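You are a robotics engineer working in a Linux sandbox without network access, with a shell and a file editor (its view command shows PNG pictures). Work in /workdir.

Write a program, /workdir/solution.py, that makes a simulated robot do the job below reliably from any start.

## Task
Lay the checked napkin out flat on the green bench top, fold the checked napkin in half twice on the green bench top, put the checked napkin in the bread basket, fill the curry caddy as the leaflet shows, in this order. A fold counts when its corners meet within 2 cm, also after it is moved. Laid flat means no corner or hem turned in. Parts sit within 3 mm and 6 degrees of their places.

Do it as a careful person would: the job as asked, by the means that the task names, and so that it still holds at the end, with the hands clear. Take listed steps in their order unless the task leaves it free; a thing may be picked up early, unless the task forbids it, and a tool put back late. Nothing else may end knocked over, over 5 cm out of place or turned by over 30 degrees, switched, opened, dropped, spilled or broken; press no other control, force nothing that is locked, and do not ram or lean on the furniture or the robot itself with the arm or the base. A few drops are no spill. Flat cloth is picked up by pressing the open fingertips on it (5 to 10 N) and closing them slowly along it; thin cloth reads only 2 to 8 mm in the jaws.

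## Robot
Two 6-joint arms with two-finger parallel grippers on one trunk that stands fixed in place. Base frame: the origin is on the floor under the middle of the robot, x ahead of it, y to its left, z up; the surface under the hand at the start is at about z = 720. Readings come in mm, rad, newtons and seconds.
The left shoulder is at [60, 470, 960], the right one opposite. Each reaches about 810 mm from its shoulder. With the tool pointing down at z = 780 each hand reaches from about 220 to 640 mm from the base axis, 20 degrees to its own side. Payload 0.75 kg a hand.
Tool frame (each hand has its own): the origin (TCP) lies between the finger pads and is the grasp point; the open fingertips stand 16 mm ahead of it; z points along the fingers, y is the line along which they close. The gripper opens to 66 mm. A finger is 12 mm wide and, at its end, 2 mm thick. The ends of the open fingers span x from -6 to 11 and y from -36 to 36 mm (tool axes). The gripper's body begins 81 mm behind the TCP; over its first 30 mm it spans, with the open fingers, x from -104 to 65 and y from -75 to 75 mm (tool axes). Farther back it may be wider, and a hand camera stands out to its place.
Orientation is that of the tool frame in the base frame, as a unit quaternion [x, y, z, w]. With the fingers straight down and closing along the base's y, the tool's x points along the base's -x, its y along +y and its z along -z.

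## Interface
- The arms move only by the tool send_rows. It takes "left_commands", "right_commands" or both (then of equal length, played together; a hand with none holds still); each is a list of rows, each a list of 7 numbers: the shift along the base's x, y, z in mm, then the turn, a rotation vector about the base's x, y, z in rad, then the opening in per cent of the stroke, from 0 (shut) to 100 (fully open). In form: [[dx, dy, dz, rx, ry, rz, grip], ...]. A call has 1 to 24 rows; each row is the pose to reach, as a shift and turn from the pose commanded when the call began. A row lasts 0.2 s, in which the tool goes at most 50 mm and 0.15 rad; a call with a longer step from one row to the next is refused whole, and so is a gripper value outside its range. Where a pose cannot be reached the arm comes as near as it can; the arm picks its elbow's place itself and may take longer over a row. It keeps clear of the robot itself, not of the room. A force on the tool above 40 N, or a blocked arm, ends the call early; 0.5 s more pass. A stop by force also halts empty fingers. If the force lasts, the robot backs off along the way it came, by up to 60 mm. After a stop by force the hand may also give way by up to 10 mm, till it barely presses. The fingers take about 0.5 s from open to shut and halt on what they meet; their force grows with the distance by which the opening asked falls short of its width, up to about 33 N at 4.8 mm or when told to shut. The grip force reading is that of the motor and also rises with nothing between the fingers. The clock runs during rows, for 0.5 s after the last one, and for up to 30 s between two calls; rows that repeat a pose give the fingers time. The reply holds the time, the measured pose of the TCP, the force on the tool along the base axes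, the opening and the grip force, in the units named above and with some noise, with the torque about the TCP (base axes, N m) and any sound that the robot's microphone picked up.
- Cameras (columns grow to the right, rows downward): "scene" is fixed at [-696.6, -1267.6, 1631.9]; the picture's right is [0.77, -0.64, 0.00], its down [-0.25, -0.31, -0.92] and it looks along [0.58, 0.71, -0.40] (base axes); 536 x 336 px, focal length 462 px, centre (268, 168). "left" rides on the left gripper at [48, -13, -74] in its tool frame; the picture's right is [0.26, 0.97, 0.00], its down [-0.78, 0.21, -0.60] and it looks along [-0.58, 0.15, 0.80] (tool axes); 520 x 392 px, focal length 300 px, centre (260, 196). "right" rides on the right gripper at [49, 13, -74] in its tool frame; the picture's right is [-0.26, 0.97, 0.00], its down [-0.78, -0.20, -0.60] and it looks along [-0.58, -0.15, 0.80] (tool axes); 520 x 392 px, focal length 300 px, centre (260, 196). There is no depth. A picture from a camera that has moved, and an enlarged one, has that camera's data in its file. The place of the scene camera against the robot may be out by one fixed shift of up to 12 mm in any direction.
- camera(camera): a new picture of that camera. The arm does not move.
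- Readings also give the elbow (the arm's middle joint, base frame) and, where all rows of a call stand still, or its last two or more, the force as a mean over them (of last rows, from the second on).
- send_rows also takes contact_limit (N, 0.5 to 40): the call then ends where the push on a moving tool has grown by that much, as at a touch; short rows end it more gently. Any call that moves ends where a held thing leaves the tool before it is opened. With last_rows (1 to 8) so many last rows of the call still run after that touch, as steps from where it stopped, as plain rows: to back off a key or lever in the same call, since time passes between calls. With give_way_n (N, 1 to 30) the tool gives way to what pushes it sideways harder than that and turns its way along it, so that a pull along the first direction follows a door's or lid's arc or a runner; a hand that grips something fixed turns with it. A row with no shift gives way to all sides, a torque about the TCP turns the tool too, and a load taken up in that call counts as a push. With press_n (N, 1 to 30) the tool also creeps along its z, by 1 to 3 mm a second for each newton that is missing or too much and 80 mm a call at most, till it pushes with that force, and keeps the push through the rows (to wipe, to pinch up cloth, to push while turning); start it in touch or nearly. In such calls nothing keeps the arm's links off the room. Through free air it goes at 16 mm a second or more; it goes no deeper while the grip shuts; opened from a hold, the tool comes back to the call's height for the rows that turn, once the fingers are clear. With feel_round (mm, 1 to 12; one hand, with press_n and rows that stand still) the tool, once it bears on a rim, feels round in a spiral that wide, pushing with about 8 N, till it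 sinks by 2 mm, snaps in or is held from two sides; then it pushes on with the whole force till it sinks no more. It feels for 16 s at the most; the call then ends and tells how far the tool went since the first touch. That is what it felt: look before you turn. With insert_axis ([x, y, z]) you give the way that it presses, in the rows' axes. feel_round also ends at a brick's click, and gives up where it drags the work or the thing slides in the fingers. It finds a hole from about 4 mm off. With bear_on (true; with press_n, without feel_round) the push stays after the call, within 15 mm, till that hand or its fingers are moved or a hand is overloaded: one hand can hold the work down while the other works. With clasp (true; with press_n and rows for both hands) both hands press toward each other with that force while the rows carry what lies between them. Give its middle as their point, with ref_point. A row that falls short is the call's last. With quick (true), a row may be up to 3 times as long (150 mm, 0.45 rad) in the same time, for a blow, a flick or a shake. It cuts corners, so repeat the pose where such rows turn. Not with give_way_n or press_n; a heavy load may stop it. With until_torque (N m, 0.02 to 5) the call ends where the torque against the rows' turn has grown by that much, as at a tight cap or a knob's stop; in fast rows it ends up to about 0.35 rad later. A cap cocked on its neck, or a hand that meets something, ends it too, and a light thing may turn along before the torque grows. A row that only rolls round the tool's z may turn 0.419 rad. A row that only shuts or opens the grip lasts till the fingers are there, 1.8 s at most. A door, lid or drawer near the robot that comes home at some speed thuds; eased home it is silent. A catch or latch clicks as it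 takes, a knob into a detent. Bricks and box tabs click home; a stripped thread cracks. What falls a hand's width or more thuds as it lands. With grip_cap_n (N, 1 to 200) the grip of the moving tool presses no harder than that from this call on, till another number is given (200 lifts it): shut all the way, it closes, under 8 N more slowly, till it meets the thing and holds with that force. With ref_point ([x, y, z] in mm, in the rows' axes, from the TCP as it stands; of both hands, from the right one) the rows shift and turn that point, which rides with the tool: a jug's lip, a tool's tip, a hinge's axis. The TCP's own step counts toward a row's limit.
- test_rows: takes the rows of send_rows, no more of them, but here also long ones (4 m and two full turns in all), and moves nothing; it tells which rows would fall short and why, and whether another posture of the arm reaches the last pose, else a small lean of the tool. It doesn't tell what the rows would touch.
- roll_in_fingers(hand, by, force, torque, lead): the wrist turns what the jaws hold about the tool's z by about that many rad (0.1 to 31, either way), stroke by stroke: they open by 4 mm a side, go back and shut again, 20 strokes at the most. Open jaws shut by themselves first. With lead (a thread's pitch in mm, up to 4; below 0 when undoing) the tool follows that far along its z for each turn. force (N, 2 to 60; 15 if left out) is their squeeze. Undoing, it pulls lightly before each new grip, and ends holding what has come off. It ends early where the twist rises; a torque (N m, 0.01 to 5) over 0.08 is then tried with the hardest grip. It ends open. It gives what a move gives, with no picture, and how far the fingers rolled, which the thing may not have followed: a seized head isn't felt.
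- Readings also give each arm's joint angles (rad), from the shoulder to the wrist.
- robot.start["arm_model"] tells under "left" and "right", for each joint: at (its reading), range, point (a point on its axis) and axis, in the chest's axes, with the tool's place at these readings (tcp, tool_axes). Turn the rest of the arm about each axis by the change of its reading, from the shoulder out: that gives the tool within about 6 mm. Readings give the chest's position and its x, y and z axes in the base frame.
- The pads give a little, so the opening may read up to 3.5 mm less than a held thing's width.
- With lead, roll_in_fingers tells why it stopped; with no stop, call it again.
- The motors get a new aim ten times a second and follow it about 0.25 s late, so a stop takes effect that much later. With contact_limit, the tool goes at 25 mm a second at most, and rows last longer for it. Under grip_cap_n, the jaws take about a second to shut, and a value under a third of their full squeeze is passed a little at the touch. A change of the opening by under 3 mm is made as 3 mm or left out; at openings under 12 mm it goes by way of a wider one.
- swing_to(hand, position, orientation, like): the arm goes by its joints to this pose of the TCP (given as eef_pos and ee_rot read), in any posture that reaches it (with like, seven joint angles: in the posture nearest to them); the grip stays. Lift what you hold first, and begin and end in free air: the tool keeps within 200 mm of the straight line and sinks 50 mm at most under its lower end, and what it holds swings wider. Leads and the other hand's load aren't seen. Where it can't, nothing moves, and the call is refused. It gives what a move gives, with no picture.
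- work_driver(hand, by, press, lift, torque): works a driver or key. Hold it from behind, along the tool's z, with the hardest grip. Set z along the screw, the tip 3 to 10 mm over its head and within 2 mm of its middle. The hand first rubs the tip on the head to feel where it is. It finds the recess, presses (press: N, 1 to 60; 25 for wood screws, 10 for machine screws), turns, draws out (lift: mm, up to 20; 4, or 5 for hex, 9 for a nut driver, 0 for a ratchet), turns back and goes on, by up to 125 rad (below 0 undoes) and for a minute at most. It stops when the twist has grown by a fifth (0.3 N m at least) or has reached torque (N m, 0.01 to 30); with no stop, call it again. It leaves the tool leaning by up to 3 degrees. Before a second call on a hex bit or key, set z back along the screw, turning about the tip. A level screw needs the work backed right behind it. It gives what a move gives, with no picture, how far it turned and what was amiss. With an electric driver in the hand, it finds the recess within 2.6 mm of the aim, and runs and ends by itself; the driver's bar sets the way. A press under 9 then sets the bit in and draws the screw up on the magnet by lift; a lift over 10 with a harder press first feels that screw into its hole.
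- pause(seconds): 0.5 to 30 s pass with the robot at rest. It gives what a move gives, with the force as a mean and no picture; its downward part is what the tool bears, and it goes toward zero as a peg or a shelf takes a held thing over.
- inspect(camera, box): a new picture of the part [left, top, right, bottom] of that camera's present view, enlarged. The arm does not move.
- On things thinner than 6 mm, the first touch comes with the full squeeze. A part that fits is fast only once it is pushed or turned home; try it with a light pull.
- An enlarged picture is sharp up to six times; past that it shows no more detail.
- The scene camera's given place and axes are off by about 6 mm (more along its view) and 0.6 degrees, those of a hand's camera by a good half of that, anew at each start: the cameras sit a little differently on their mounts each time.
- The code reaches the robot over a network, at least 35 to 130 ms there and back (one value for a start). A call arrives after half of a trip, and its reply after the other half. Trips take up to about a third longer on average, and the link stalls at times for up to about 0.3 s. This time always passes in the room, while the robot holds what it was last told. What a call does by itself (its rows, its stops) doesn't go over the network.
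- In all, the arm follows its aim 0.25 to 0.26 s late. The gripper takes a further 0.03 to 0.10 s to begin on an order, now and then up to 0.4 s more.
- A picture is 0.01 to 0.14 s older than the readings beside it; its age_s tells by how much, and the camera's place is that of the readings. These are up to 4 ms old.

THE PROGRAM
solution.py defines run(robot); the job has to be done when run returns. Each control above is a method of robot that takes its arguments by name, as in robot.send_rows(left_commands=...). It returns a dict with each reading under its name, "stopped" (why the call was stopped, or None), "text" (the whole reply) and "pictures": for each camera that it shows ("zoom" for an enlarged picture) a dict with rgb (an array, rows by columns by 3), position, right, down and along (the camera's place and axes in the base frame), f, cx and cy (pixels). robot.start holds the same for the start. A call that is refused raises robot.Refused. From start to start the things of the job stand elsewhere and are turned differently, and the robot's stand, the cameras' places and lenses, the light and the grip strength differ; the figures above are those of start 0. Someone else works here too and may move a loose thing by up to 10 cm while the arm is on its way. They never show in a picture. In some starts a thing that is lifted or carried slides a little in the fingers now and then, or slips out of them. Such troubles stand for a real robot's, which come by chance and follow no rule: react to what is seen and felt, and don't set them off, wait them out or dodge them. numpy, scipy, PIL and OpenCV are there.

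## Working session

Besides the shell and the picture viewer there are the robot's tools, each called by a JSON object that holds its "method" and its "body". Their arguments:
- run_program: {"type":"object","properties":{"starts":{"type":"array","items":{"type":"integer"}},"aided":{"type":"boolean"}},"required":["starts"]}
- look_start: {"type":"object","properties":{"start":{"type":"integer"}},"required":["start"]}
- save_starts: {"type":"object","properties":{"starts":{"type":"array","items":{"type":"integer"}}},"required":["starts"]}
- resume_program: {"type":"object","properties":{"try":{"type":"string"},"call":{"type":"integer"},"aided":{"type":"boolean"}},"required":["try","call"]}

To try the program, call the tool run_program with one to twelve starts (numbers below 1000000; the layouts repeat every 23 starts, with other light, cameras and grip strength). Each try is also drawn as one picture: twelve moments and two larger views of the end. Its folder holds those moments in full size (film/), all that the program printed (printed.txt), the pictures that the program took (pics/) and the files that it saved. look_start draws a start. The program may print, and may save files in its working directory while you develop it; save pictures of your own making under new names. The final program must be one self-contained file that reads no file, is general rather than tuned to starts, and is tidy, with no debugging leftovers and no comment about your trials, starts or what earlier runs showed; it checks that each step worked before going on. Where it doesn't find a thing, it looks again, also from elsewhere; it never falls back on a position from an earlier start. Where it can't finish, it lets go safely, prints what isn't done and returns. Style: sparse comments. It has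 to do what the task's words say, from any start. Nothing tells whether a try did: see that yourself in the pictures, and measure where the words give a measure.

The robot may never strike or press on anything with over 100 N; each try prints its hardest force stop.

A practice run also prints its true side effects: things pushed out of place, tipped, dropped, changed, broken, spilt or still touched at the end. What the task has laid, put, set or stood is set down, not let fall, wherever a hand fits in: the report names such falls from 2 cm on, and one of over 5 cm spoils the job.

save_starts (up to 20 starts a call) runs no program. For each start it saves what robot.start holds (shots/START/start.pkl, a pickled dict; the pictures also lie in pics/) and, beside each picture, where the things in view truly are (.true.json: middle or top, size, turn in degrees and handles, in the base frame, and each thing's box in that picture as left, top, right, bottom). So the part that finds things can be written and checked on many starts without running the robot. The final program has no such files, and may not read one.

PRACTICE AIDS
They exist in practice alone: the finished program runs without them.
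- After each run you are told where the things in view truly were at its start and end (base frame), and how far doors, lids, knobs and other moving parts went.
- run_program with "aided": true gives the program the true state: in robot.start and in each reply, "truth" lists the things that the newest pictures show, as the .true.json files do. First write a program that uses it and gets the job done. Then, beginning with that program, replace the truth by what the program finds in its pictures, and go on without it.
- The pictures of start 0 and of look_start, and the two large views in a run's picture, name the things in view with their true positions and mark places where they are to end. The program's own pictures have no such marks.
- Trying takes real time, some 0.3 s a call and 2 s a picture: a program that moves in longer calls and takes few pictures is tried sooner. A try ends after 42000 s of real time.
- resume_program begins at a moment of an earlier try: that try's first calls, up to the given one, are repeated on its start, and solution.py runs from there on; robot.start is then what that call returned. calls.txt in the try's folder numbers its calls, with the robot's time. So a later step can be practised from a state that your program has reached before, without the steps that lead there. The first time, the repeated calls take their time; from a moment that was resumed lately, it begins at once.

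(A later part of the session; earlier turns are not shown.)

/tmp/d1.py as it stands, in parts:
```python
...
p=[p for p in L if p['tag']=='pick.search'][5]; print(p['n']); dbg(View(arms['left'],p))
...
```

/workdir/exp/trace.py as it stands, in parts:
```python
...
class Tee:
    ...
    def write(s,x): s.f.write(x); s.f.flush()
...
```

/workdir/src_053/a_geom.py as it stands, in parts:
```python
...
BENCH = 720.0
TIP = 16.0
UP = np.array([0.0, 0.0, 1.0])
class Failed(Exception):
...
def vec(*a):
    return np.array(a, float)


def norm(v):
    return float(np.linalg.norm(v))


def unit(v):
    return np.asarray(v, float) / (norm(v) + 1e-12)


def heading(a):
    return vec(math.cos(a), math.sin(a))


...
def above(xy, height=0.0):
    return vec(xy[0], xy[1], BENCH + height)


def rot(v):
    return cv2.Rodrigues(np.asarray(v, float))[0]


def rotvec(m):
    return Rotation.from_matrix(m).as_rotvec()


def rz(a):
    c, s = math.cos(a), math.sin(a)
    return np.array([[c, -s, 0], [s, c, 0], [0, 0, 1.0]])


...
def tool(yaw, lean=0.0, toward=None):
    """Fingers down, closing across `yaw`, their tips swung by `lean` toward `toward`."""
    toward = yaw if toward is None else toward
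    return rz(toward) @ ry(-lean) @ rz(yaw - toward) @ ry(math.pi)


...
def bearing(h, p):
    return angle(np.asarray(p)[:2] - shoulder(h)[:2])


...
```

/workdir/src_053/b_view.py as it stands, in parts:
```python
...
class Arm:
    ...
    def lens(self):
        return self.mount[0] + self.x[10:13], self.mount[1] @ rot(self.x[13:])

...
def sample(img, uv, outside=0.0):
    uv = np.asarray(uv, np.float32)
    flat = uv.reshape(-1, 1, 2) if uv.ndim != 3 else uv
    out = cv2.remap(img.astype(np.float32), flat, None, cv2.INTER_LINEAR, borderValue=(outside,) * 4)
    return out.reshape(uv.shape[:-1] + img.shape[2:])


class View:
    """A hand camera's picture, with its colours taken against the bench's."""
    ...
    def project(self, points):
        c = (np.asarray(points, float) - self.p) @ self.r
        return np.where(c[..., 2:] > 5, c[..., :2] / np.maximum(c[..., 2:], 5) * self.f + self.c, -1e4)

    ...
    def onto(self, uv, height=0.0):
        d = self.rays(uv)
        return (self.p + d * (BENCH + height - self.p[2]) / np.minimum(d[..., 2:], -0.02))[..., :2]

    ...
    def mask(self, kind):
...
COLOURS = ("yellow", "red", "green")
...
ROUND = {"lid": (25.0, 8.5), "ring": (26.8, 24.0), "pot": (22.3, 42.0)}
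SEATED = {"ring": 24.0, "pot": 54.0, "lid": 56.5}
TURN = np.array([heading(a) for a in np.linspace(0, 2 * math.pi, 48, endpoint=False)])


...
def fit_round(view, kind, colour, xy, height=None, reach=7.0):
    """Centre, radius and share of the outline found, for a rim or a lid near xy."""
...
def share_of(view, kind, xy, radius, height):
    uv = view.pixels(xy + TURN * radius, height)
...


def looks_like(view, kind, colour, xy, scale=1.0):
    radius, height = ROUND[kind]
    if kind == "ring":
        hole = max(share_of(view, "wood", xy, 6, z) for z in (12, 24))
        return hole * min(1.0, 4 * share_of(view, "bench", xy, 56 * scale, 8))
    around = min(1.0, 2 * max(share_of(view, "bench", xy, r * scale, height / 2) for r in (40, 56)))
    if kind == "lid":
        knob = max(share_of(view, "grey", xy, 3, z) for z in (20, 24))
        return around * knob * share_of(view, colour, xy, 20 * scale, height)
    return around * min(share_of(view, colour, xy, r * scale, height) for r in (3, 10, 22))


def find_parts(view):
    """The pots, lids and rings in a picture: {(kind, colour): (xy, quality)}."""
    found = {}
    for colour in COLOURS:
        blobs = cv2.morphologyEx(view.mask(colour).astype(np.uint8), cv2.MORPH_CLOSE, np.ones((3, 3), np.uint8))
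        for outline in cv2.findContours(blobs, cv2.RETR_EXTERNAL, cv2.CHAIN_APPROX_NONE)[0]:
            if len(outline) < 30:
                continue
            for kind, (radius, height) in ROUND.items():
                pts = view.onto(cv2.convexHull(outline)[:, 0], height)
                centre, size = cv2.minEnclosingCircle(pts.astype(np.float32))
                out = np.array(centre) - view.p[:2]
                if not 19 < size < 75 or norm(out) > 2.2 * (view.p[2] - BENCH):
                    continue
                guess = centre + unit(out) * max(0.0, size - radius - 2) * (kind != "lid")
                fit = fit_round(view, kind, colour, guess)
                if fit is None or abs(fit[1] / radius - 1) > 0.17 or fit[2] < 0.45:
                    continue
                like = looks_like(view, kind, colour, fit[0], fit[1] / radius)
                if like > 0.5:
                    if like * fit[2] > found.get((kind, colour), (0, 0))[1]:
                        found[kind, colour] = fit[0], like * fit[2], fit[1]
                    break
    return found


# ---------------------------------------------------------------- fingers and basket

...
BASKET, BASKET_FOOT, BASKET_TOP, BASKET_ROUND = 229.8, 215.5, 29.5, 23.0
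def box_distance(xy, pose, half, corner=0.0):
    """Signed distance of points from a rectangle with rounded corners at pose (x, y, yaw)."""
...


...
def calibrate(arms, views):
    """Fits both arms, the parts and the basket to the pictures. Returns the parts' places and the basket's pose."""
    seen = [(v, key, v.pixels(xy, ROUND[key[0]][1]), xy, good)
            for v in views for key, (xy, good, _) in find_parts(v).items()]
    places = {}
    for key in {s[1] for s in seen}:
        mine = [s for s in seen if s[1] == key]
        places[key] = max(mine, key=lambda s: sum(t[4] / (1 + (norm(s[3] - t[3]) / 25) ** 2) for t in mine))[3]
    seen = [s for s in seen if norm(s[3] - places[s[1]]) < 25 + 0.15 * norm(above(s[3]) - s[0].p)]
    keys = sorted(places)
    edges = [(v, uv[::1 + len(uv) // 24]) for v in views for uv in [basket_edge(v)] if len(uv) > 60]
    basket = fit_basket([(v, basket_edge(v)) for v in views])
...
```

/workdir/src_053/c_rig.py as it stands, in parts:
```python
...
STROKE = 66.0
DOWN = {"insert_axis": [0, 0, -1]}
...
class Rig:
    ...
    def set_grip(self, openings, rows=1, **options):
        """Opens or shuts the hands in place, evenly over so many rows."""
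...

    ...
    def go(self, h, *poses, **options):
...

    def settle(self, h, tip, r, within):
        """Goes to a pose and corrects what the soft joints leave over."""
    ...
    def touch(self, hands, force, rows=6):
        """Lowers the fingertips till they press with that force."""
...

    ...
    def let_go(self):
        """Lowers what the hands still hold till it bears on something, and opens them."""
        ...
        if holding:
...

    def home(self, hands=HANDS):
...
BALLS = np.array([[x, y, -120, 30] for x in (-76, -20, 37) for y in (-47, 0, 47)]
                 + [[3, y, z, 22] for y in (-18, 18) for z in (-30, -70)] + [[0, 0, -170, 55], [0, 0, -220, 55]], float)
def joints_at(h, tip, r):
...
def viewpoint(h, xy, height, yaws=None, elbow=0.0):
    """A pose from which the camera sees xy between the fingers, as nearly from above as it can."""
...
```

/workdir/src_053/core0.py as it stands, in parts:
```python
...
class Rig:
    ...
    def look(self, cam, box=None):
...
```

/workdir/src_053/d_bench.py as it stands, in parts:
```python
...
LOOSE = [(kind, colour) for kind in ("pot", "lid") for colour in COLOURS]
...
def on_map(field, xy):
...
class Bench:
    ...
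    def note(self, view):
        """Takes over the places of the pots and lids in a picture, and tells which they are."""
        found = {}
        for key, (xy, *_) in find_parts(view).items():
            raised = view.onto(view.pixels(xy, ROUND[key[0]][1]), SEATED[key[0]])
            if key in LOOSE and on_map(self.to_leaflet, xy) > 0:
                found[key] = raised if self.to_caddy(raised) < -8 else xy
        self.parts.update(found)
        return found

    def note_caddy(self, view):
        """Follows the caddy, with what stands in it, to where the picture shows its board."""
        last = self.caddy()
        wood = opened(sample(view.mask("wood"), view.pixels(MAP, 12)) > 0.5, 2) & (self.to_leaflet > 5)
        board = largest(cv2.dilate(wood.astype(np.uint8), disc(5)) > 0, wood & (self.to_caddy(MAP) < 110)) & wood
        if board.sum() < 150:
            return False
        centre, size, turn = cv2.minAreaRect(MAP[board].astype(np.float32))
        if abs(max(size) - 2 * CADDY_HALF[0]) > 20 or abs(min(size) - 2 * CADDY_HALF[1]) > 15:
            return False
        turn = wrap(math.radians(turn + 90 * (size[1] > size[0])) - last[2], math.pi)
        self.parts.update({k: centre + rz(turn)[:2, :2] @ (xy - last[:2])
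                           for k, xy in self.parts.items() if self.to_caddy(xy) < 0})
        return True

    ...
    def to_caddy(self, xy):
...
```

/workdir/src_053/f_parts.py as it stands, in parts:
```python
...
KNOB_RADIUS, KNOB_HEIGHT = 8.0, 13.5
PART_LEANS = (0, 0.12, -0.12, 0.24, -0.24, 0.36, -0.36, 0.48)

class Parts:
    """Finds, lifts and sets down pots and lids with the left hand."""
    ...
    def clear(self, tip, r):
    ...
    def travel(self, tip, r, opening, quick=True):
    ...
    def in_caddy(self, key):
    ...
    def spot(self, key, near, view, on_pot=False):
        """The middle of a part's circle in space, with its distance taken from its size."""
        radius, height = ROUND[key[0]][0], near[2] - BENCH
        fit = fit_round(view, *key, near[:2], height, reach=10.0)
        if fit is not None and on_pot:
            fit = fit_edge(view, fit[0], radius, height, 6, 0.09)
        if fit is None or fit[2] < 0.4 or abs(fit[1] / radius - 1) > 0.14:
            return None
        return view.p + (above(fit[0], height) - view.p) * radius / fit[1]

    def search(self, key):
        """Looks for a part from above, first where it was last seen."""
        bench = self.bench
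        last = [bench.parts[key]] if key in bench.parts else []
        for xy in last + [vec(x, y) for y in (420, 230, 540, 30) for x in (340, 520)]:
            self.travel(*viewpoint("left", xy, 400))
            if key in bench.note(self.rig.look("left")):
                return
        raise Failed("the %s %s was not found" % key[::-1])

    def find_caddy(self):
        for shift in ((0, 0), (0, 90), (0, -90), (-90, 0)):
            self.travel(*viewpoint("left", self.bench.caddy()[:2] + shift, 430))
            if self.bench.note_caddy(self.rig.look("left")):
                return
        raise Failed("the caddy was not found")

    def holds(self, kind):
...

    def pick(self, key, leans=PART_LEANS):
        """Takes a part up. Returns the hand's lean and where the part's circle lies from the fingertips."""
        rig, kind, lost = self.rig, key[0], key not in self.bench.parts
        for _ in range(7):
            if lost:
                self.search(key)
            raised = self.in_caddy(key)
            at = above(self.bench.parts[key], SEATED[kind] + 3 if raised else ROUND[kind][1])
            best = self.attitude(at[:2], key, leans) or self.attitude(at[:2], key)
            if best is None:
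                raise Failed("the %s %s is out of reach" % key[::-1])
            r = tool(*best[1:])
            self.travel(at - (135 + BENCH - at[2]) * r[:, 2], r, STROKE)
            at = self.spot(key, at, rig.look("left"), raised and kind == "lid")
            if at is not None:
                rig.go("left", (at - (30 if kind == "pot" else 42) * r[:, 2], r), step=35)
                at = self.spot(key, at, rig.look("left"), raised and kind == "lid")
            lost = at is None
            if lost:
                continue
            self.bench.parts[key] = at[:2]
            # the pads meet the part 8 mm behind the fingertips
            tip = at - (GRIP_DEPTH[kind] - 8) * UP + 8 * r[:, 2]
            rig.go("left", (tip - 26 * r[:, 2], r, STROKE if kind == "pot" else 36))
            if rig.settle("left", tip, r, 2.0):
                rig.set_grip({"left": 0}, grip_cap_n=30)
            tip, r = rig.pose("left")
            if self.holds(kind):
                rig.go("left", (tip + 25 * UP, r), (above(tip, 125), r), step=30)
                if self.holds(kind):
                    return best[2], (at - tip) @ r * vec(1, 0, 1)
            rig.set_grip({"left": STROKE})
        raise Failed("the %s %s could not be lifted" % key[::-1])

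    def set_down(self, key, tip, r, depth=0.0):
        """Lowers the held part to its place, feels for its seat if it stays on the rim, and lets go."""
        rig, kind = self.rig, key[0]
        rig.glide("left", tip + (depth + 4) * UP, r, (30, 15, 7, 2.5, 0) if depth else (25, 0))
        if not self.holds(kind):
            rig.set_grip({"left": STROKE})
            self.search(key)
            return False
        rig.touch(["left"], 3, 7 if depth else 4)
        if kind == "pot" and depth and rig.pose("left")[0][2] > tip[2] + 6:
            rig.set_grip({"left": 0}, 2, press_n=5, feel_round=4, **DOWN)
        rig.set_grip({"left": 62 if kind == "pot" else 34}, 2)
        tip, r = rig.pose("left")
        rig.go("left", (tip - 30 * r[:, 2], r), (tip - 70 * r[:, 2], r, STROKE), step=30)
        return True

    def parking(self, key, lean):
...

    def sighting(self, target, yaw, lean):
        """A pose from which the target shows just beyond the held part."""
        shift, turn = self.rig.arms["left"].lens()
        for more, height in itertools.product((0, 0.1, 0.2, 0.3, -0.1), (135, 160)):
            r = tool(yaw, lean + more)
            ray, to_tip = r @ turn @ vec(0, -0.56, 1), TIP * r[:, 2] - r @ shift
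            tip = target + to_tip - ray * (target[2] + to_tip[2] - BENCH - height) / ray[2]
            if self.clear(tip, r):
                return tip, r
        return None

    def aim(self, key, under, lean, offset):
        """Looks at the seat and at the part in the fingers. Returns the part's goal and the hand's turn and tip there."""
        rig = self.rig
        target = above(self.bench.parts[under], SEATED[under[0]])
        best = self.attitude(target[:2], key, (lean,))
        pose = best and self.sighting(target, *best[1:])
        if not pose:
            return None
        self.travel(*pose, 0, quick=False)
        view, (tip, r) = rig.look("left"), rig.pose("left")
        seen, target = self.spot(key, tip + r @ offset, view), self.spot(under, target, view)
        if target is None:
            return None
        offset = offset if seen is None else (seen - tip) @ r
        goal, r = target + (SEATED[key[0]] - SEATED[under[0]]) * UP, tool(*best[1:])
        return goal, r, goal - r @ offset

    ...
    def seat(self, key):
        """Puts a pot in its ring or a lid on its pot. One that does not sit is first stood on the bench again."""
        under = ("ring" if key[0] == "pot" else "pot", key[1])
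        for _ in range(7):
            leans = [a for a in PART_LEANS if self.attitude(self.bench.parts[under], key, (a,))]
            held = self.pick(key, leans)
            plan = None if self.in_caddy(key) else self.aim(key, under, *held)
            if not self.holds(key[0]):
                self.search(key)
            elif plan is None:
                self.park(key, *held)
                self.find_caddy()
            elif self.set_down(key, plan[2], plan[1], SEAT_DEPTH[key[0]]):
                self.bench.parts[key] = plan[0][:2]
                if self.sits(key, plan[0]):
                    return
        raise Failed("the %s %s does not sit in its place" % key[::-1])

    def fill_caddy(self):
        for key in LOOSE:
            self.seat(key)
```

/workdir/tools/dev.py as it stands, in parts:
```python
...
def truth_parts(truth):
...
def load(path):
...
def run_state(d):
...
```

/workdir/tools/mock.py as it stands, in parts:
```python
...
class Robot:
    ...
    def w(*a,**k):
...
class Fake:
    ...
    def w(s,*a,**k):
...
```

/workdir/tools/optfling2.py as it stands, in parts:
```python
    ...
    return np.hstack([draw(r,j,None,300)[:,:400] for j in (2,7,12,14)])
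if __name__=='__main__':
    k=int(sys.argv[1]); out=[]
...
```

```bash
cd /workdir; grep -H -E "left the tool" runs/0*/log.txt | grep -E "pick|seat|park|aim|set_down|aside" | cut -c1-130; echo; grep -l " seat #" runs/0*/log.txt | wc -l; grep -h "mont(" tools/q.py tools/sh.py tools/lk.py | cut -c1-200; cat src/c_rig.py
```

```text
runs/018_start1/log.txt:   ! call 119 t=159.5 seat.pick ['stopped in row 3 (left hand): the held thing left the tool; the commande
runs/018_start4/log.txt:   ! call 78 t=108.0 seat.pick ['stopped in row 3 (left hand): the held thing left the tool; the commanded
runs/018_start7/log.txt:   ! call 29 t=33.9 seat.pick ['stopped in row 4 (left hand): the held thing left the tool; the commanded 
runs/018_start7/log.txt:   ! call 110 t=136.0 seat.pick ['stopped in row 4 (left hand): the held thing left the tool; the commande
runs/018_start9/log.txt:   ! call 282 t=428.1 seat.put ['the left tool went since the first touch: [-6.9, -0.9, -4.4]', 'stopped i
runs/019_start2/log.txt:   ! call 51 t=62.0 seat.pick ['stopped in row 4 (left hand): the held thing left the tool; the commanded 
runs/019_start2/log.txt:   ! call 147 t=167.1 seat.pick ['stopped in row 4 (left hand): the held thing left the tool; the commande
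runs/019_start7/log.txt:   ! call 132 t=145.2 seat.pick ['stopped in row 4 (left hand): the held thing left the tool; the commande
runs/020_start22/log.txt:   ! call 47 t=57.2 move_aside.pick ['stopped in row 4 (left hand): the held thing left the tool; the com
runs/029_start21/log.txt:   ! call 47 t=48.9 move_aside.pick ['stopped in row 4 (left hand): the held thing left the tool; the com
runs/029_start22/log.txt:   ! call 54 t=57.0 park.set_down ['stopped in row 2 (left hand): the held thing left the tool; the comma
runs/044_start1/log.txt:   ! call 387 t=527.4 seat.pick ['stopped in row 4 (left hand): the held thing left the tool; the commande
runs/044_start7/log.txt:   ! call 45 t=52.2 move_aside.park ['heard: thud', 'stopped in row 4 (left hand): the held thing left the
runs/052_start7/log.txt:   ! call 45 t=52.1 park.set_down ['stopped in row 2 (left hand): the held thing left the tool; the comman
runs/053_start29/log.txt:   ! call 43 t=49.3 move_aside.pick ['stopped in row 4 (left hand): the held thing left the tool; the com
runs/053_start29/log.txt:   ! call 455 t=582.2 seat.pick ['heard: thud', 'stopped in row 4 (left hand): the held thing left the to
runs/053_start44/log.txt:   ! call 60 t=67.0 move_aside.pick ['heard: thud', 'stopped in row 4 (left hand): the held thing left th
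runs/053_start44/log.txt:   ! call 593 t=786.2 seat.aim ['heard: thud', 'stopped in row 6 (left hand): the held thing left the too

30
mont(ims,'view/a.png',5,300,lab)
print(len(ims)); mont(ims,'/workdir/view/a.png',int(sys.argv[4]),int(sys.argv[5]),lab)
mont(ims,'/workdir/view/a.png',n,w,lab)


# ---------------------------------------------------------------- moving the hands

STROKE = 66.0
DOWN = {"insert_axis": [0, 0, -1]}
STAND_FRONT, STAND_TOP = 172.0, 885.0
HOME = {"left": (vec(340, 380, 900), tool(-0.4), STROKE), "right": (vec(340, -360, 900), tool(0.4), STROKE)}
# how far each joint trails its aim through friction
TRAIL = np.radians([0.33, 0.38, 0.25, 0.3, 0.2, 0.2])
STIFFNESS = vec(218, 218, 218, 115, 115, 115)


class Rig:
    """Moves the fingertips to true poses. A pose is (tip, rotation); openings are in mm."""

    def __init__(self, robot):
        self.robot = robot
        self.read = robot.start
        self.arms = {h: Arm(h) for h in HANDS}
        self.grip = {h: self.opening(h) for h in HANDS}
        self.way = {h: np.zeros(6) for h in HANDS}
        self.braced = {h: np.zeros(6) for h in HANDS}
        self.tint = {h: None for h in HANDS}

    def joints(self, h):
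        r = Rotation.from_quat(self.read[h + "_ee_rot"]).as_matrix()
        return ik(h, np.asarray(self.read[h + "_eef_pos"], float), r)

    def pose(self, h):
        p, r = self.arms[h].true(self.joints(h))
        return p + TIP * r[:, 2], r

    def opening(self, h):
        return self.read[h + "_opening"]

    def moment(self, h):
        return np.asarray(self.read[h + "_moment"], float)

    def time(self):
        return self.read["time_s"]

    def look(self, h, box=None):
        reply = self.robot.camera(camera=h) if box is None else self.robot.inspect(camera=h, box=box)
        view = View(self.arms[h], next(iter(reply["pictures"].values())), self.tint[h])
        if box is None:
            self.tint[h] = view.tint
        return view

    def send(self, rows, **options):
        self.read = self.robot.send_rows(**{h + "_commands": r for h, r in rows.items()}, **options)
        for h, r in rows.items():
            self.grip[h] = r[-1][6] * STROKE / 100
        return not self.read["stopped"] and "out of reach" not in self.read["text"]

    def set_grip(self, openings, rows=1, **options):
        """Opens or shuts the hands in place, evenly over so many rows."""
        return self.send({h: [[0.0] * 6 + [float(g)] for g in np.linspace(self.grip[h], to, rows + 1)[1:] * 100 / STROKE]
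                          for h, to in openings.items()}, **options)

    def nudge(self, steps):
        self.send({h: [[*step, self.grip[h] * 100 / STROKE]] for h, step in steps.items()})

    def follow(self, paths, **options):
        """Plays a list of (tip, rotation, opening) for each hand, one a row."""
        pace = 3.0 if options.get("quick") else 1.0
        while any(paths.values()):
            # a call's rows are turns from its first pose, so they must stay under half a turn
            count = min(next((i for i, p in enumerate(path[:24]) if norm(rotvec(p[1] @ path[0][1].T)) > 2.4), 24)
                        for path in paths.values())
            rows = {}
            for h, path in paths.items():
                q = self.joints(h)
                start = chain(h, q + TRAIL * self.way[h])
                rows[h] = []
                last = np.zeros(6)
                for tip, r, opening in path[:count]:
                    to = self.arms[h].reading_for(tip, r)
                    self.way[h] = np.clip(self.way[h] + (to - q) / 0.001, -1, 1)
                    q = to
                    aim = chain(h, q + TRAIL * self.way[h])
                    step = np.r_[aim[2] - start[2], rotvec(aim[5] @ start[5].T)] - last
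                    last = last + step / max(1.0, norm(step[:3]) / 49.5 / pace, norm(step[3:]) / 0.148 / pace)
                    rows[h].append([*map(float, last), float(np.clip(opening * 100 / STROKE, 0, 100))])
            if not self.send(rows, **options):
                return False
            paths = {h: path[count:] for h, path in paths.items()}
        return True

    def swing(self, goals, quick=True):
        """Takes the hands through free air by their joints, easing in and out."""
        ends = {h: (joints_at(h, *self.pose(h)), joints_at(h, *g[:2])) for h, g in goals.items()}
        share = np.linspace(0, 1, 9)
        speed = 0.0
        for h, (a, b) in ends.items():
            poses = [chain(h, a + (b - a) * t) for t in share]
            speed = max(speed, *[8 * max(norm(p[2] - q[2]) / 44, norm(rotvec(p[5] @ q[5].T)) / 0.13)
                                 for p, q in zip(poses, poses[1:])])
        steps = np.r_[0.5, np.ones(int(speed / (2.4 if quick else 1.0))), 0.5, 0.15]
        share = np.cumsum(steps) / steps.sum()
        paths = {h: [(*pose_at(h, a + (b - a) * t), (*goals[h], self.grip[h])[2]) for t in share]
                 for h, (a, b) in ends.items()}
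        return self.follow(paths, quick=True)

    def move(self, goals, step=44.0, turn=0.13, **options):
        """Takes each hand through its list of poses; a third item is the opening to reach."""
        paths = {h: [] for h in goals}
        at = {h: (*self.pose(h), self.grip[h]) for h in goals}
        for leg in zip(*goals.values()):
            to = {h: (*g, at[h][2])[:3] for h, g in zip(goals, leg)}
            spin = {h: rotvec(to[h][1] @ at[h][1].T) for h in goals}
            count = math.ceil(max(max((norm(to[h][0] - at[h][0] - TIP * (to[h][1] - at[h][1])[:, 2])) / step,
                                      norm(spin[h]) / turn, 0.1) for h in goals))
            for h in goals:
                (p0, r0, g0), (p1, _, g1) = at[h], to[h]
                paths[h] += [(p0 + (p1 - p0) * t, rot(spin[h] * t) @ r0, g0 + (g1 - g0) * t)
                             for t in np.arange(1, count + 1) / count]
            at = to
        return self.follow(paths, **options)

    def go(self, h, *poses, **options):
        return self.move({h: poses}, **options)

    def settle(self, h, tip, r, within):
        """Goes to a pose and corrects what the soft joints leave over."""
        for _ in range(3):
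            if not self.go(h, (tip, r)):
                return False
            if norm(self.pose(h)[0] - tip) < within:
                break
        return True

    def glide(self, h, tip, r, heights):
        """Comes down to a pose at a slant, in ever shorter steps, so that no joint has to turn back."""
        slant = rz(bearing(h, tip)) @ vec(-0.35, 0.3, 1)
        for height in heights:
            self.go(h, (tip + height * slant, r))

    def touch(self, hands, force, rows=6):
        """Lowers the fingertips till they press with that force."""
        self.set_grip({h: self.grip[h] for h in hands}, rows, press_n=force, **DOWN)

    def press(self, hands, force):
        """Presses straight down on both fingertips; the aim is turned against the way the soft joints give."""
        rows = {}
        for h in hands:
            q = self.joints(h)
            now = chain(h, q)
            lever = vec(*[chain(h, q + step)[2][2] - now[2][2] for step in np.eye(6) * 0.001])
            aim = chain(h, q - force * lever / STIFFNESS)
            self.braced[h] = brace = np.r_[aim[2] - now[2], rotvec(aim[5] @ now[5].T)]
            rows[h] = [[*(brace * t * vec(1, 1, 0, 1, 1, 1)), self.grip[h] * 100 / STROKE] for t in (0, 0.15, 0.4, 0.6, 0.8, 1)]
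        self.send(rows, press_n=force, **DOWN)

    def ease(self, hands, steps, **options):
        """Ends a press by steps of (share of it taken back, rise, opening)."""
        before = {h: self.joints(h) for h in hands}
        done = self.send({h: [[*(vec(0, 0, rise, 0, 0, 0) - self.braced[h] * t), opening * 100 / STROKE]
                              for t, rise, opening in steps] for h in hands}, **options)
        for h in hands:
            self.way[h] = np.clip((self.joints(h) - before[h]) / 0.001, -1, 1)
            self.braced[h] = np.zeros(6)
        return done

    def lift(self, hands, height):
        self.ease(hands, [(t, height * up, self.grip[hands[0]]) for t, up in ((0.6, 0), (1, 0.2), (1, 0.6), (1, 1))])

    def let_go(self):
        """Lowers what the hands still hold till it bears on something, and opens them."""
        holding = [h for h in HANDS if self.grip[h] < 10 and self.opening(h) > 0.7]
        if holding:
            self.move({h: [(above(p, min(p[2] - BENCH, 90)), r)] for h in holding for p, r in [self.pose(h)]}, step=30)
            self.touch(holding, 3, 24)
        self.set_grip({h: STROKE for h in HANDS})

    def home(self, hands=HANDS):
        self.rise(HANDS, 125)
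        self.part()
        away = {h: HOME[h] for h in hands if norm(self.pose(h)[0] - HOME[h][0]) > 30}
        if away:
            self.swing(away)

    def part(self):
        """Takes the hands away from each other, so that they can swing freely."""
        poses = {h: self.pose(h) for h in HANDS}
        if hands_apart(*poses.values()) < 60:
            self.move({h: [(p + 70 * unit(shoulder(h) - p), r)] for h, (p, r) in poses.items()})

    def rise(self, hands, height):
        poses = {h: self.pose(h) for h in hands}
        low = {h: [(above(p, height), r)] for h, (p, r) in poses.items() if p[2] < BENCH + height - 25}
        if low:
            self.move(low)


# balls that cover a hand: place from the fingertips in tool axes, and radius
BALLS = np.array([[x, y, -120, 30] for x in (-76, -20, 37) for y in (-47, 0, 47)]
                 + [[3, y, z, 22] for y in (-18, 18) for z in (-30, -70)] + [[0, 0, -170, 55], [0, 0, -220, 55]], float)


def joints_at(h, tip, r):
    return ik(h, tip - TIP * r[:, 2], r)


def pose_at(h, q):
    c = chain(h, q)
    return c[2] + TIP * c[5][:, 2], c[5]


def hand_balls(h, tip, r):
    elbow, wrist = chain(h, joints_at(h, tip, r))[:2]
    forearm = [[*(wrist + (elbow - wrist) * t), 45] for t in (0.25, 0.5, 0.75, 1)]
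    return np.vstack([np.c_[tip + BALLS[:, :3] @ r.T, BALLS[:, 3]], forearm])


def hands_apart(left, right):
    a, b = hand_balls("left", *left[:2]), hand_balls("right", *right[:2])
    return float((np.linalg.norm(a[:, None, :3] - b[:, :3], axis=2) - a[:, 3:] - b[:, 3]).min())


def can_reach(h, tip, r, spare=0.0):
    """Whether the joints allow the pose and the hand stays off the robot's own stand."""
    balls = tip + BALLS[:, :3] @ r.T
    off_stand = np.maximum(balls[:, 0] - STAND_FRONT, balls[:, 2] - STAND_TOP) > BALLS[:, 3]
    return bool(off_stand.all()) and reachable(h, tip - TIP * r[:, 2], r, spare)


def viewpoint(h, xy, height, yaws=None, elbow=0.0):
    """A pose from which the camera sees xy between the fingers, as nearly from above as it can."""
    shift, turn = nominal_mount(h)
    ray = turn @ unit(vec(0.07 * SIDE[h], 0, 1))
    toward = bearing(h, xy)
    for back in np.arange(0, 1.3, 0.08):
        eye = above(xy - heading(toward) * back * height, height)
        for yaw in toward - SIDE[h] * vec(0.6, 1.2, 1.8) if yaws is None else yaws:
            axis = np.cross(tool(yaw) @ ray, unit(above(xy) - eye))
            r = rot(unit(axis) * math.asin(norm(axis))) @ tool(yaw)
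            tip = eye - r @ shift + TIP * r[:, 2]
            if can_reach(h, tip, r) and joints_at(h, tip, r)[2] > elbow:
                return tip, r, STROKE
    raise Failed("a place on the bench is out of the cameras' reach")
```

```bash
cd /workdir; cat > tools/mont.py <<'E'
import sys,cv2,numpy as np
def mont(ims,path='/workdir/view/a.png',cols=3,w=520,lab=None):
    ims=[cv2.resize(i,(w,int(w*ims[0].shape[0]/ims[0].shape[1]))) for i in ims]
    for i,l in zip(ims,lab or []): cv2.putText(i,str(l),(4,14),0,0.45,(255,255,255),1)
    while len(ims)%cols: ims.append(ims[0]*0)
    cv2.imwrite(path,np.vstack([np.hstack(ims[i:i+cols]) for i in range(0,len(ims),cols)]))
if __name__=='__main__': mont([cv2.imread(n) for n in sys.argv[2:]],lab=[n[-22:] for n in sys.argv[2:]])
E
cat > /tmp/d2.py <<'E'
exec(open('/workdir/tools/dev.py').read())
import re
for d in sorted(glob.glob('/workdir/runs/053_start*'))+sorted(glob.glob('/workdir/runs/019_start*')):
    txt=open(d+'/log.txt').read(); ms=list(re.finditer(r'(?:first touch: (\[.*?\]).*\n.*\n.*)?sits #(\d+)-(\d+) t=\d+ \(\((pot) (\w+)\) \[(.*?)\]\) -> (\w+)',txt))
    if not any(m[7]=='False' for m in ms): continue
    arms,b=run_state(d); L=load(d+'/log.pkl'); P=Parts(None,b)
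    for m in ms:
        n=int(m[2])+1; p=[p for p in L if p['n']==n][0]; goal=vec(*map(float,m[6].split())); seen=P.spot(('pot',m[5]),goal,View(arms['left'],p))
        T=truth_parts(p['truth'] or []); k=m[5]
        print(d[-10:],n,k,m[7],'went',m[1],'seen-goal',None if seen is None else (seen-goal).round(1),'true pot-ring',(T['pot',k]-T['ring',k]).round(1) if ('pot',k) in T and ('ring',k) in T else None)
E
python3 /tmp/d2.py; grep -n "^def tool" -A8 src/a_geom.py
```

```text
53_start23 397 yellow True went [-3.9, -0.4, -6.3] seen-goal [ 1.8  0.6 -3.2] true pot-ring [-0.   0.2]
53_start23 417 red False went [-2.5, 2.8, -5.4] seen-goal [-3.6  4.1 -0.9] true pot-ring [-2.  1.]
53_start23 455 red True went [-2.2, 1.3, -10.1] seen-goal [ 1.1 -1.1 -2.8] true pot-ring [ 1. -1.]
53_start23 476 green False went [-3.7, 3.4, -4.2] seen-goal [-4.1  5.   6.4] true pot-ring [-2.   1.8]
53_start23 572 green False went [-3.0, 3.3, -6.6] seen-goal [-3.8  4.8  6.9] true pot-ring [-1.7  1.7]
53_start24 518 yellow False went [-4.1, -2.9, -9.4] seen-goal [ 4.1 -1.8 -3.1] true pot-ring [ 0.8 -0.5]
53_start24 557 yellow True went [0.9, -1.4, -11.0] seen-goal [ 3.4 -0.2 -2.5] true pot-ring [0.5 0.4]
53_start24 620 red True went [-4.5, 0.0, -11.7] seen-goal [-0.6 -0.5 -4.3] true pot-ring [0. 0.]
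53_start24 641 green True went [-0.5, 1.2, -10.5] seen-goal [ 1.5 -1.  -1. ] true pot-ring [ 0.2 -0.5]
53_start27 315 yellow False went [-7.5, -5.3, 1.4] seen-goal [ 9.4  0.9 -3.9] true pot-ring [0.  0.8]
53_start27 354 yellow True went [-5.4, -0.9, -11.2] seen-goal [-1.2 -0.6 -1. ] true pot-ring [ 0.  -0.2]
53_start27 375 red True went [-0.6, 0.1, -9.2] seen-goal [ 0.3 -0.6 -0.7] true pot-ring [ 1. -1.]
53_start27 396 green True went [-1.0, -0.5, -9.6] seen-goal [ 0.6 -0.6 -1.6] true pot-ring [-0.  -0.8]
53_start41 533 yellow True went None seen-goal [-0.6 -0.4 -1.7] true pot-ring [-0.8 -1. ]
53_start41 553 red False went None seen-goal [-7.6  3.2  1.5] true pot-ring [-2.  1.]
53_start41 591 red True went None seen-goal [ 0.1 -0.9 -3.6] true pot-ring [ 0. -1.]
53_start41 612 green True went None seen-goal [-1.   0.4  0.2] true pot-ring [-0.2 -0. ]
019_start7 41 yellow False went None seen-goal [-5.1  3.7  4.5] true pot-ring [-2.   1.4]
019_start7 83 yellow True went None seen-goal [ 0.6 -1.2 -2.5] true pot-ring [-0.  -0.6]
019_start7 105 red False went None seen-goal [-5.4  4.   3.3] true pot-ring [-1.  2.]
019_start7 154 red True went None seen-goal [-1.1 -0.5 -2.7] true pot-ring [-1.  0.]
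019_start7 176 green True went None seen-goal [ 0.6 -0.7  0.6] true pot-ring [ 0.  -0.4]
75:def tool(yaw, lean=0.0, toward=None):
76-    """Fingers down, closing across `yaw`, their tips swung by `lean` toward `toward`."""
77-    toward = yaw if toward is None else toward
78-    return rz(toward) @ ry(-lean) @ rz(yaw - toward) @ ry(math.pi)
79-
80-
81-# ---------------------------------------------------------------- arm model
82-
83-LOW = vec(-3.054, -1.815, 0.035, -3.054, -1.833, -3.054)
```

```bash
cd /workdir; python3 - <<'E'
import re
def sub(f,a,b):
    s=open(f).read(); assert s.count(a)==1,(f,a,s.count(a)); open(f,'w').write(s.replace(a,b))
B='src/b_view.py'; F='src/f_parts.py'
sub(B,'''        return hole * min(1.0, 4 * share_of(view, "bench", xy, 56 * scale, 8))
''','''        board = min(1.0, 4 * share_of(view, "wood", xy, 34 * scale, 12))
        return hole * board * min(1.0, 4 * share_of(view, "bench", xy, 56 * scale, 8))
''')
s=open(B).read(); a=s.index('def find_parts(view):'); b=s.index('# ---------------------------------------------------------------- fingers and basket')
s=s[:a]+'''def outlines(view, colour):
    blobs = cv2.morphologyEx(view.mask(colour).astype(np.uint8), cv2.MORPH_CLOSE, np.ones((3, 3), np.uint8))
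    return [cv2.convexHull(o)[:, 0] for o in cv2.findContours(blobs, cv2.RETR_EXTERNAL, cv2.CHAIN_APPROX_NONE)[0] if len(o) >= 30]


def guesses(view, outline, kind):
    """Where a part may be within a patch of its colour. A long patch may be two parts that touch."""
    radius, height = ROUND[kind]
    pts = view.onto(outline, height)
    centre, size = cv2.minEnclosingCircle(pts.astype(np.float32))
    out = np.array(centre) - view.p[:2]
    if not 19 < size < 75 or norm(out) > 2.2 * (view.p[2] - BENCH):
        return []
    along = unit(pts[np.linalg.norm(pts - centre, axis=1).argmax()] - centre)
    ways = [unit(out) * (kind != "lid")] + [along, -along] * (size > 42 and norm(out) < 0.8 * (view.p[2] - BENCH))
    return [centre + way * max(0.0, size - radius - 2) for way in ways]


def find_parts(view):
    """The pots, lids and rings in a picture: {(kind, colour): (xy, quality)}."""
    found = {}
    for colour in COLOURS:
        for outline in outlines(view, colour):
            taken = []
            for kind, guess in ((kind, guess) for kind in ROUND for guess in guesses(view, outline, kind)):
                if any(norm(guess - xy) < 40 for xy in taken):
                    continue
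                fit = fit_round(view, kind, colour, guess)
                if fit is None or abs(fit[1] / ROUND[kind][0] - 1) > 0.17 or fit[2] < 0.45:
                    continue
                like = looks_like(view, kind, colour, fit[0], fit[1] / ROUND[kind][0])
                if like > 0.5:
                    taken.append(fit[0])
                    if like * fit[2] > found.get((kind, colour), (0, 0))[1]:
                        found[kind, colour] = fit[0], like * fit[2]
    return found


def pot_ends(pose, radius=POT_RADIUS):
    """Circles on the two ends of a pot that lies at pose (x, y, direction of its mouth), the mouth first."""
    axis = np.r_[heading(pose[2]), 0]
    circle = above(pose[:2], POT_RADIUS) + radius * TURN @ np.array([np.cross(axis, UP), UP])
    return circle + axis * ROUND["pot"][1] / 2, circle - axis * ROUND["pot"][1] / 2


def fit_lying(views, colour, xy):
    """The pose of a pot that lies on its side near xy, or None where it does not."""
    gains = [np.where(v.mask(colour), 1.0, -1.0) * v.free for v in views]

    def cover(ends):
        total = 0.0
        for view, gain in zip(views, gains):
            shape = np.zeros(gain.shape, np.uint8)
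            hull = cv2.convexHull((np.clip(view.project(np.vstack(ends)), -900, 900) * 16).astype(np.int32))
            total += gain[cv2.fillConvexPoly(shape, hull, 1, shift=4) > 0].sum()
        return total

    def best(ends, starts, steps):
        return min((minimize(lambda x: -cover(ends(x)), x, method="Nelder-Mead",
                             options=dict(initial_simplex=np.vstack([x, x + np.diag(steps)]), maxfev=70)) for x in starts),
                   key=lambda fit: fit.fun)

    def pattern(pose):
        """How uneven the mouth's end shows in the picture that faces it best."""
        view = max(views, key=lambda v: unit(v.p - above(pose[:2]))[:2] @ heading(pose[2]))
        uv = view.project(np.vstack([pot_ends(pose, radius)[0] for radius in (8, 14, 18, 21)]))
        seen = np.log(sample(view.light, uv) + 0.03)[sample(view.free, uv) > 0.99]
        return seen.std() - 0.3 * seen.mean() if len(seen) > 30 else 0.3

    lying = best(pot_ends, [np.r_[xy, turn] for turn in (0, 0.8, 1.6, 2.4)], (12, 12, 0.4))
    upright = best(lambda x: [np.c_[x + POT_RADIUS * TURN, np.full(len(TURN), BENCH + z)] for z in (0, ROUND["pot"][1])],
                   [xy], (12, 12))
    if lying.fun > min(upright.fun, -800.0 * len(views)):
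        return None
    return max((lying.x, lying.x + vec(0, 0, math.pi)), key=pattern)


'''+s[b:]
open(B,'w').write(s)
sub(B,'''SEATED = {"ring": 24.0, "pot": 54.0, "lid": 56.5}
''','''SEATED = {"ring": 24.0, "pot": 54.0, "lid": 56.5}
POT_RADIUS = 23.5
''')
sub(B,"for key, (xy, good, _) in find_parts(v).items()]","for key, (xy, good) in find_parts(v).items()]")
sub('src/d_bench.py',"for key, (xy, *_) in find_parts(view).items():","for key, (xy, _) in find_parts(view).items():")
sub('src/d_bench.py','''    def note_caddy(self, view):''','''    def stray(self, view, colour):
        """The middle of a patch of a pot's size and colour that is neither the lid nor in the caddy, or None."""
        for outline in outlines(view, colour):
            pts = view.onto(outline, POT_RADIUS)
            xy = (pts.min(0) + pts.max(0)) / 2
            if (1500 < cv2.contourArea(pts.astype(np.float32)) < 4200 and norm(xy - self.parts.get(("lid", colour), 0)) > 25
                    and min(self.to_caddy(xy), on_map(self.to_leaflet, xy), on_map(self.to_wall, xy)) > 5
                    and box_distance(xy, self.basket, BASKET / 2) > 10 and xy[0] > self.front):
                return xy
        return None

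    def note_caddy(self, view):''')
sub(F,'''        if fit is None or fit[2] < 0.4 or abs''','''        if fit is None or fit[2] < (0.3 if key[0] == "ring" else 0.4) or abs''')
sub(F,'''        last = [bench.parts[key]] if key in bench.parts else []
        for xy in last + [vec(x, y) for y in (420, 230, 540, 30) for x in (340, 520)]:
            self.travel(*viewpoint("left", xy, 400))
            if key in bench.note(self.rig.look("left")):
                return
        raise Failed("the %s %s was not found" % key[::-1])
''','''        last = [bench.parts[key]] if key in bench.parts else []
        places = last + [vec(x, y) for y in (420, 230, 560, 30) for x in (320, 520)]
        for turn, xy in itertools.product((0.6, 1.7, -0.5), places):
            self.travel(*viewpoint("left", xy, 400, bearing("left", xy) - vec(turn, 0.6, 1.2, 1.8)))
            view = self.rig.look("left")
            if key in bench.note(view):
                return
            stray = bench.stray(view, key[1]) if key[0] == "pot" else None
            if stray is not None:
                bench.parts[key] = stray
                return
        raise Failed("the %s %s was not found" % key[::-1])
''')
sub(F,'''    def pick(self, key, leans=PART_LEANS):''','''    def grasp(self, tip, r, opening):
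        self.rig.go("left", (tip - 26 * r[:, 2], r, opening))
        if self.rig.settle("left", tip, r, 2.0):
            self.rig.set_grip({"left": 0}, grip_cap_n=30)

    def release(self, opening):
        self.rig.set_grip({"left": opening}, 2)
        tip, r = self.rig.pose("left")
        self.rig.go("left", (tip - 30 * r[:, 2], r), (tip - 70 * r[:, 2], r, STROKE), step=30)

    def views_round(self, xy):
        """Slanting pictures of a place from all sides that the hand can get to."""
        shift, turn = self.rig.arms["left"].lens()
        views = []
        for yaw in bearing("left", xy) + vec(-2.4, -0.8, 0.8, 2.4):
            for lean in (0, 0.2, -0.2, 0.4):
                r = tool(yaw, lean, bearing("left", xy))
                tip = above(xy, POT_RADIUS) - r @ (300 * turn[:, 2] + shift) + TIP * r[:, 2]
                if tip[2] > BENCH + 85 and self.clear(tip, r):
                    self.travel(tip, r, STROKE)
                    views.append(self.rig.look("left"))
                    break
        return views

    def stand_up(self, key):
        """If the pot lies on its side, takes it from its mouth's side, tips it nearly upright and lets it settle."""
        rig, bench = self.rig, self.bench
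        views = self.views_round(bench.parts[key])
        pose = fit_lying(views, key[1], bench.parts[key]) if views else None
        if pose is None:
            return
        bench.parts[key], middle = pose[:2], above(pose[:2], POT_RADIUS)
        tipping = rot(TIPPING * np.cross(np.r_[heading(pose[2]), 0], UP))

        def fits(r, height):
            tip = middle + height * UP + 8 * r[:, 2]
            return self.clear(tip, r) and ((tip + BALLS[:, :3] @ r.T)[:, 2] - BALLS[:, 3])[BALLS[:, 3] > 25].min() > BENCH + 10

        for lean, flip, turn in itertools.product((0.6, 0.75, 0.45, 0.3), (0, math.pi), (0, 0.5, -0.5, 1, -1, 1.5, -1.5, 2.2, -2.2)):
            r = tool(pose[2] + flip, -lean, pose[2])
            end = rz(turn) @ tipping @ r
            way = [rz(turn * t) @ rot(t * rotvec(tipping)) @ r for t in (0, 0.25, 0.5, 0.75, 1)]
            bends = np.diff([joints_at("left", middle + 50 * UP + 8 * w[:, 2], w) for w in way], axis=0)
            if fits(r, 0) and fits(end, 4) and all(fits(w, 50) for w in way) and abs(bends).max() < 1.2:
                break
        else:
            raise Failed("the %s pot has fallen over out of reach" % key[1])
        self.travel(middle - 110 * r[:, 2], r, STROKE)
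        self.grasp(middle + 8 * r[:, 2], r, STROKE)
        if self.holds("pot"):
            rig.go("left", *[(middle + 50 * UP + 8 * w[:, 2], w) for w in way], (middle + 10 * UP + 8 * end[:, 2], end), step=30)
            rig.touch(["left"], 3)
        self.release(STROKE)

    def pick(self, key, leans=PART_LEANS):''')
sub(F,'''        rig, kind, lost = self.rig, key[0], key not in self.bench.parts
        for _ in range(7):
            if lost:
                self.search(key)
''','''        rig, kind, lost = self.rig, key[0], int(key not in self.bench.parts)
        for _ in range(9):
            if lost:
                self.search(key)
            if lost > 1 and kind == "pot" and not self.in_caddy(key):
                self.stand_up(key)
                self.search(key)
                lost = 0
''')
sub(F,'''            lost = at is None
            if lost:
                continue
''','''            if at is None:
                lost += 1
                continue
''')
sub(F,'''            rig.go("left", (tip - 26 * r[:, 2], r, STROKE if kind == "pot" else 36))
            if rig.settle("left", tip, r, 2.0):
                rig.set_grip({"left": 0}, grip_cap_n=30)
            tip, r = rig.pose("left")
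''','''            self.grasp(tip, r, STROKE if kind == "pot" else 36)
            tip, r = rig.pose("left")
''')
sub(F,'''            rig.set_grip({"left": STROKE})
        raise Failed("the %s %s could not be lifted"''','''            rig.set_grip({"left": STROKE})
            lost = 1
        raise Failed("the %s %s could not be lifted"''')
sub(F,'''        if kind == "pot" and depth and rig.pose("left")[0][2] > tip[2] + 6:
            rig.set_grip({"left": 0}, 2, press_n=5, feel_round=4, **DOWN)
        rig.set_grip({"left": 62 if kind == "pot" else 34}, 2)
        tip, r = rig.pose("left")
        rig.go("left", (tip - 30 * r[:, 2], r), (tip - 70 * r[:, 2], r, STROKE), step=30)
        return True
''','''        touched = rig.pose("left")[0][2]
        if kind == "pot" and depth and touched > tip[2] + 6:
            rig.set_grip({"left": 0}, 2, press_n=5, feel_round=4, **DOWN)
            height = rig.pose("left")[0][2]
            if 2 < touched - height < depth - 4:
                # it has gone in askew: straighten it over the ring
                rig.go("left", (np.r_[tip[:2], height + 1], r))
                rig.touch(["left"], 4)
        self.release(62 if kind == "pot" else 34)
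        return True
''')
sub(F,'''    def sighting(self, target, yaw, lean):''','''    def sighting(self, target, yaw, lean, heights):''')
sub(F,'''(0, 0.1, 0.2, 0.3, -0.1), (135, 160)):''','''(0, 0.1, 0.2, 0.3, -0.1), heights):''')
sub(F,'''    def aim(self, key, under, lean, offset):''','''    def aim(self, key, under, lean, offset, heights):''')
sub(F,'''self.sighting(target, *best[1:])''','''self.sighting(target, *best[1:], heights)''')
sub(F,'''        for _ in range(7):
            leans =''','''        for heights in ((135, 160), (135, 160), (190, 160, 135)) * 3:
            leans =''')
sub(F,'''self.aim(key, under, *held)''','''self.aim(key, under, *held, heights)''')
sub(F,'''        for key in LOOSE:
            self.seat(key)
''','''        for key in LOOSE:
            try:
                self.seat(key)
            except (Failed, self.rig.robot.Refused):
                self.rig.let_go()
                self.rig.home()
                self.find_caddy()
                self.seat(key)
''')
sub(F,'''PART_LEANS = (0,''','''TIPPING = 1.25
PART_LEANS = (0,''')
E
head -30 src/a_geom.py; grep -n "find_parts\|\.note(" src/*.py exp/trace.py tools/*.py | cut -c1-140; cat tools/mock.py | head -70
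```

```text
"""Lays out and folds the napkin, puts it in the basket, then fills the curry caddy."""
import contextlib
import itertools
import math

import cv2
import numpy as np
from scipy import ndimage
from scipy.optimize import least_squares
from scipy.spatial.transform import Rotation

HANDS = ("left", "right")
SIDE = {"left": -1.0, "right": 1.0}
BENCH = 720.0
TIP = 16.0
UP = np.array([0.0, 0.0, 1.0])


class Failed(Exception):
    pass


# ---------------------------------------------------------------- geometry

def vec(*a):
    return np.array(a, float)


def norm(v):
    return float(np.linalg.norm(v))
src/b_view.py:229:def find_parts(view):
src/b_view.py:384:            for v in views for key, (xy, good) in find_parts(v).items()]
src/d_bench.py:70:        for key, (xy, _) in find_parts(view).items():
src/f_parts.py:74:            if key in bench.note(view):
src/h_napkin.py:276:            bench.note(whole)
# dry run of solution.py against a kinematic stand-in (catches crashes, refusals, unreachable rows)
import sys,os,runpy,copy
sys.path.insert(0,'/workdir/tools')
from dev import *
S=int(sys.argv[1]); d=f'/tmp/mock_start{S}'; os.makedirs(d,exist_ok=True); os.chdir(d)
L=pickle.load(open(f'/workdir/runs/006_start{S}/log.pkl','rb')); cal=pickle.load(open('/workdir/cal006.pkl','rb'))[S]
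arms={h:Arm(h) for h in HANDS}
for h in HANDS: arms[h].x=cal[h]
srcs=[(View(arms[p['cam']],p),p) for p in L if p['cam']!='scene' and p['f']<301]
class Robot:
    class Refused(Exception): pass
    def __init__(s):
        s.start=pickle.load(open(f'/workdir/shots/{S}/start.pkl','rb'))
        s.truth=copy.deepcopy(L[-1]['truth']); T={}
        for p in L:
            for t in p['truth'] or []: T[t['name']]=copy.deepcopy(t)
        s.truth=list(T.values()); s.start['truth']=s.truth
        s.cmd={h:(np.array(s.start[h+'_eef_pos'],float),tool(0)) for h in HANDS}; s.g={h:66. for h in HANDS}; s.t=0; s.shut=0; s.cap=0; s.w=46
        if os.environ.get('FLAT'):
            for t in s.truth:
                if 'own_corners' in t: t['own_corners']=[[590,-128,721],[269,-121,721],[270,207,721],[584,189,721]]
    def reply(s,text=''):
        r=dict(time_s=s.t,stopped=None,text=text,truth=s.truth,pictures={})
        for h in HANDS:
            r.update({h+'_eef_pos':list(s.cmd[h][0]),h+'_ee_rot':list(Rotation.from_matrix(s.cmd[h][1]).as_quat()),h+'_force':[0,0,0],h+'_mean force':[0,0,0],h+'_moment':[0,0,0],h+'_opening':max(s.width(h),s.g[h]),h+'_grasp_force':33.})
        return r
    def width(s,h): return getattr(s,'jaw',2.) if not s.cap or s.cap>100 else 8. if h=='right' else s.w
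    def send_rows(s,**k):
        s.cap=k.get('grip_cap_n',s.cap)
        if k.get('grip_cap_n')==30: s.w=46. if s.g['left']>50 else 13.
        for h in HANDS:
            rows=k.get(h+'_commands')
            if rows is None: continue
            R=np.array(rows,float); assert 1<=len(R)<=24 and R.shape[1]==7 and np.isfinite(R).all()
            D=np.diff(np.vstack([np.zeros(6),R[:,:6]]),axis=0); m=3 if k.get('quick') else 1
            assert np.linalg.norm(D[:,:3],axis=1).max()<=50*m and np.linalg.norm(D[:,3:],axis=1).max()<=.15*m+.002 and R[:,6].min()>=0 and R[:,6].max()<=100,R
            p0,r0=s.cmd[h]
            for row in R:
                p,r=p0+row[:3],rot(row[3:6])@r0
                q=ik(h,p,r)
                if (q<LOW+.02).any() or (q>HIGH-.02).any() or q[2]<.33 or q[4]<.2: print('MOCK near limit',h,p,ik(h,p,r),[f.name for f in __import__('traceback').extract_stack()[-9:-4]],file=sys.stderr)
            if k.get('press_n'): p=p.copy(); p[2]=736
            s.cmd[h]=p,r; s.g[h]=R[-1,6]*.66; n=len(R)
        s.t+=n*.2+.5
        return s.reply()
    def pause(s,seconds): s.t+=seconds; return s.reply()
    def camera(s,camera): return s.inspect(camera,None)
    def inspect(s,camera,box):
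        if camera=='scene': return dict(pictures={'scene':s.start['pictures']['scene']},truth=s.truth,stopped=None,text='')
        h=camera; p,r=s.cmd[h]; m=arms[h].mount; c=r@m[1]
        z=1 if box is None else 520/(box[2]-box[0]); b=box or [0,0]
        pic=dict(position=p+r@m[0],right=c[:,0],down=c[:,1],along=c[:,2],f=300.2*z,cx=(260-b[0])*z,cy=(196-b[1])*z,rgb=np.zeros((392,520,3),np.uint8))
        v=View(arms[h],pic); uv=np.dstack(np.meshgrid(np.arange(520.),np.arange(392.))); xy=v.onto(uv,8)
        w,q=min(srcs,key=lambda a:norm(a[0].p-v.p)+600*norm(a[0].r[:,2]-v.r[:,2]) if norm(a[0].p-v.p)<30 else 1000+norm(a[0].onto(vec(260,150))-xy[150,260])-a[0].p[2]*.7+900)
        pic['rgb']=np.asarray(q['rgb']) if norm(w.p-v.p)<25 and box is None else sample(np.asarray(q['rgb']),w.pixels(xy,8)).astype(np.uint8)
        return dict(pictures={h if box is None else 'zoom':pic},truth=s.truth,stopped=None,text='')
r=Robot(); NS={}; exec(compile(open('/workdir/solution.py').read(),'solution.py','exec'),NS)
def tolerant(cls,name):
    f=getattr(NS[cls],name)
    def w(*a,**k):
        try: return f(*a,**k)
        except NS['Failed'] as e: print('MOCK ignores',e)
    setattr(NS[cls],name,w)
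for c in (('Basket','slide'),('Parts','seat'),('Parts','move_aside'))[:3]: tolerant(*c)
ST=dict(rect=(vec(425,35),0.02,(330,330)) if os.environ.get('FLAT') else None)
if os.environ.get('HALF'): ST['rect']=(HALF_PLACE[:2],HALF_PLACE[2],(165,330))
def setrect(c,t,size):
    ST['rect']=(c,t,size); a,b=heading(t)*size[0]/2,perp(heading(t))*size[1]/2
    for q in r.truth:
        if 'own_corners' in q: q['own_corners']=[[*p,721] for p in (c+a-b,c-a-b,c-a+b,c+a+b)]; q['lies_open']=size[0]*size[1]/330**2
```

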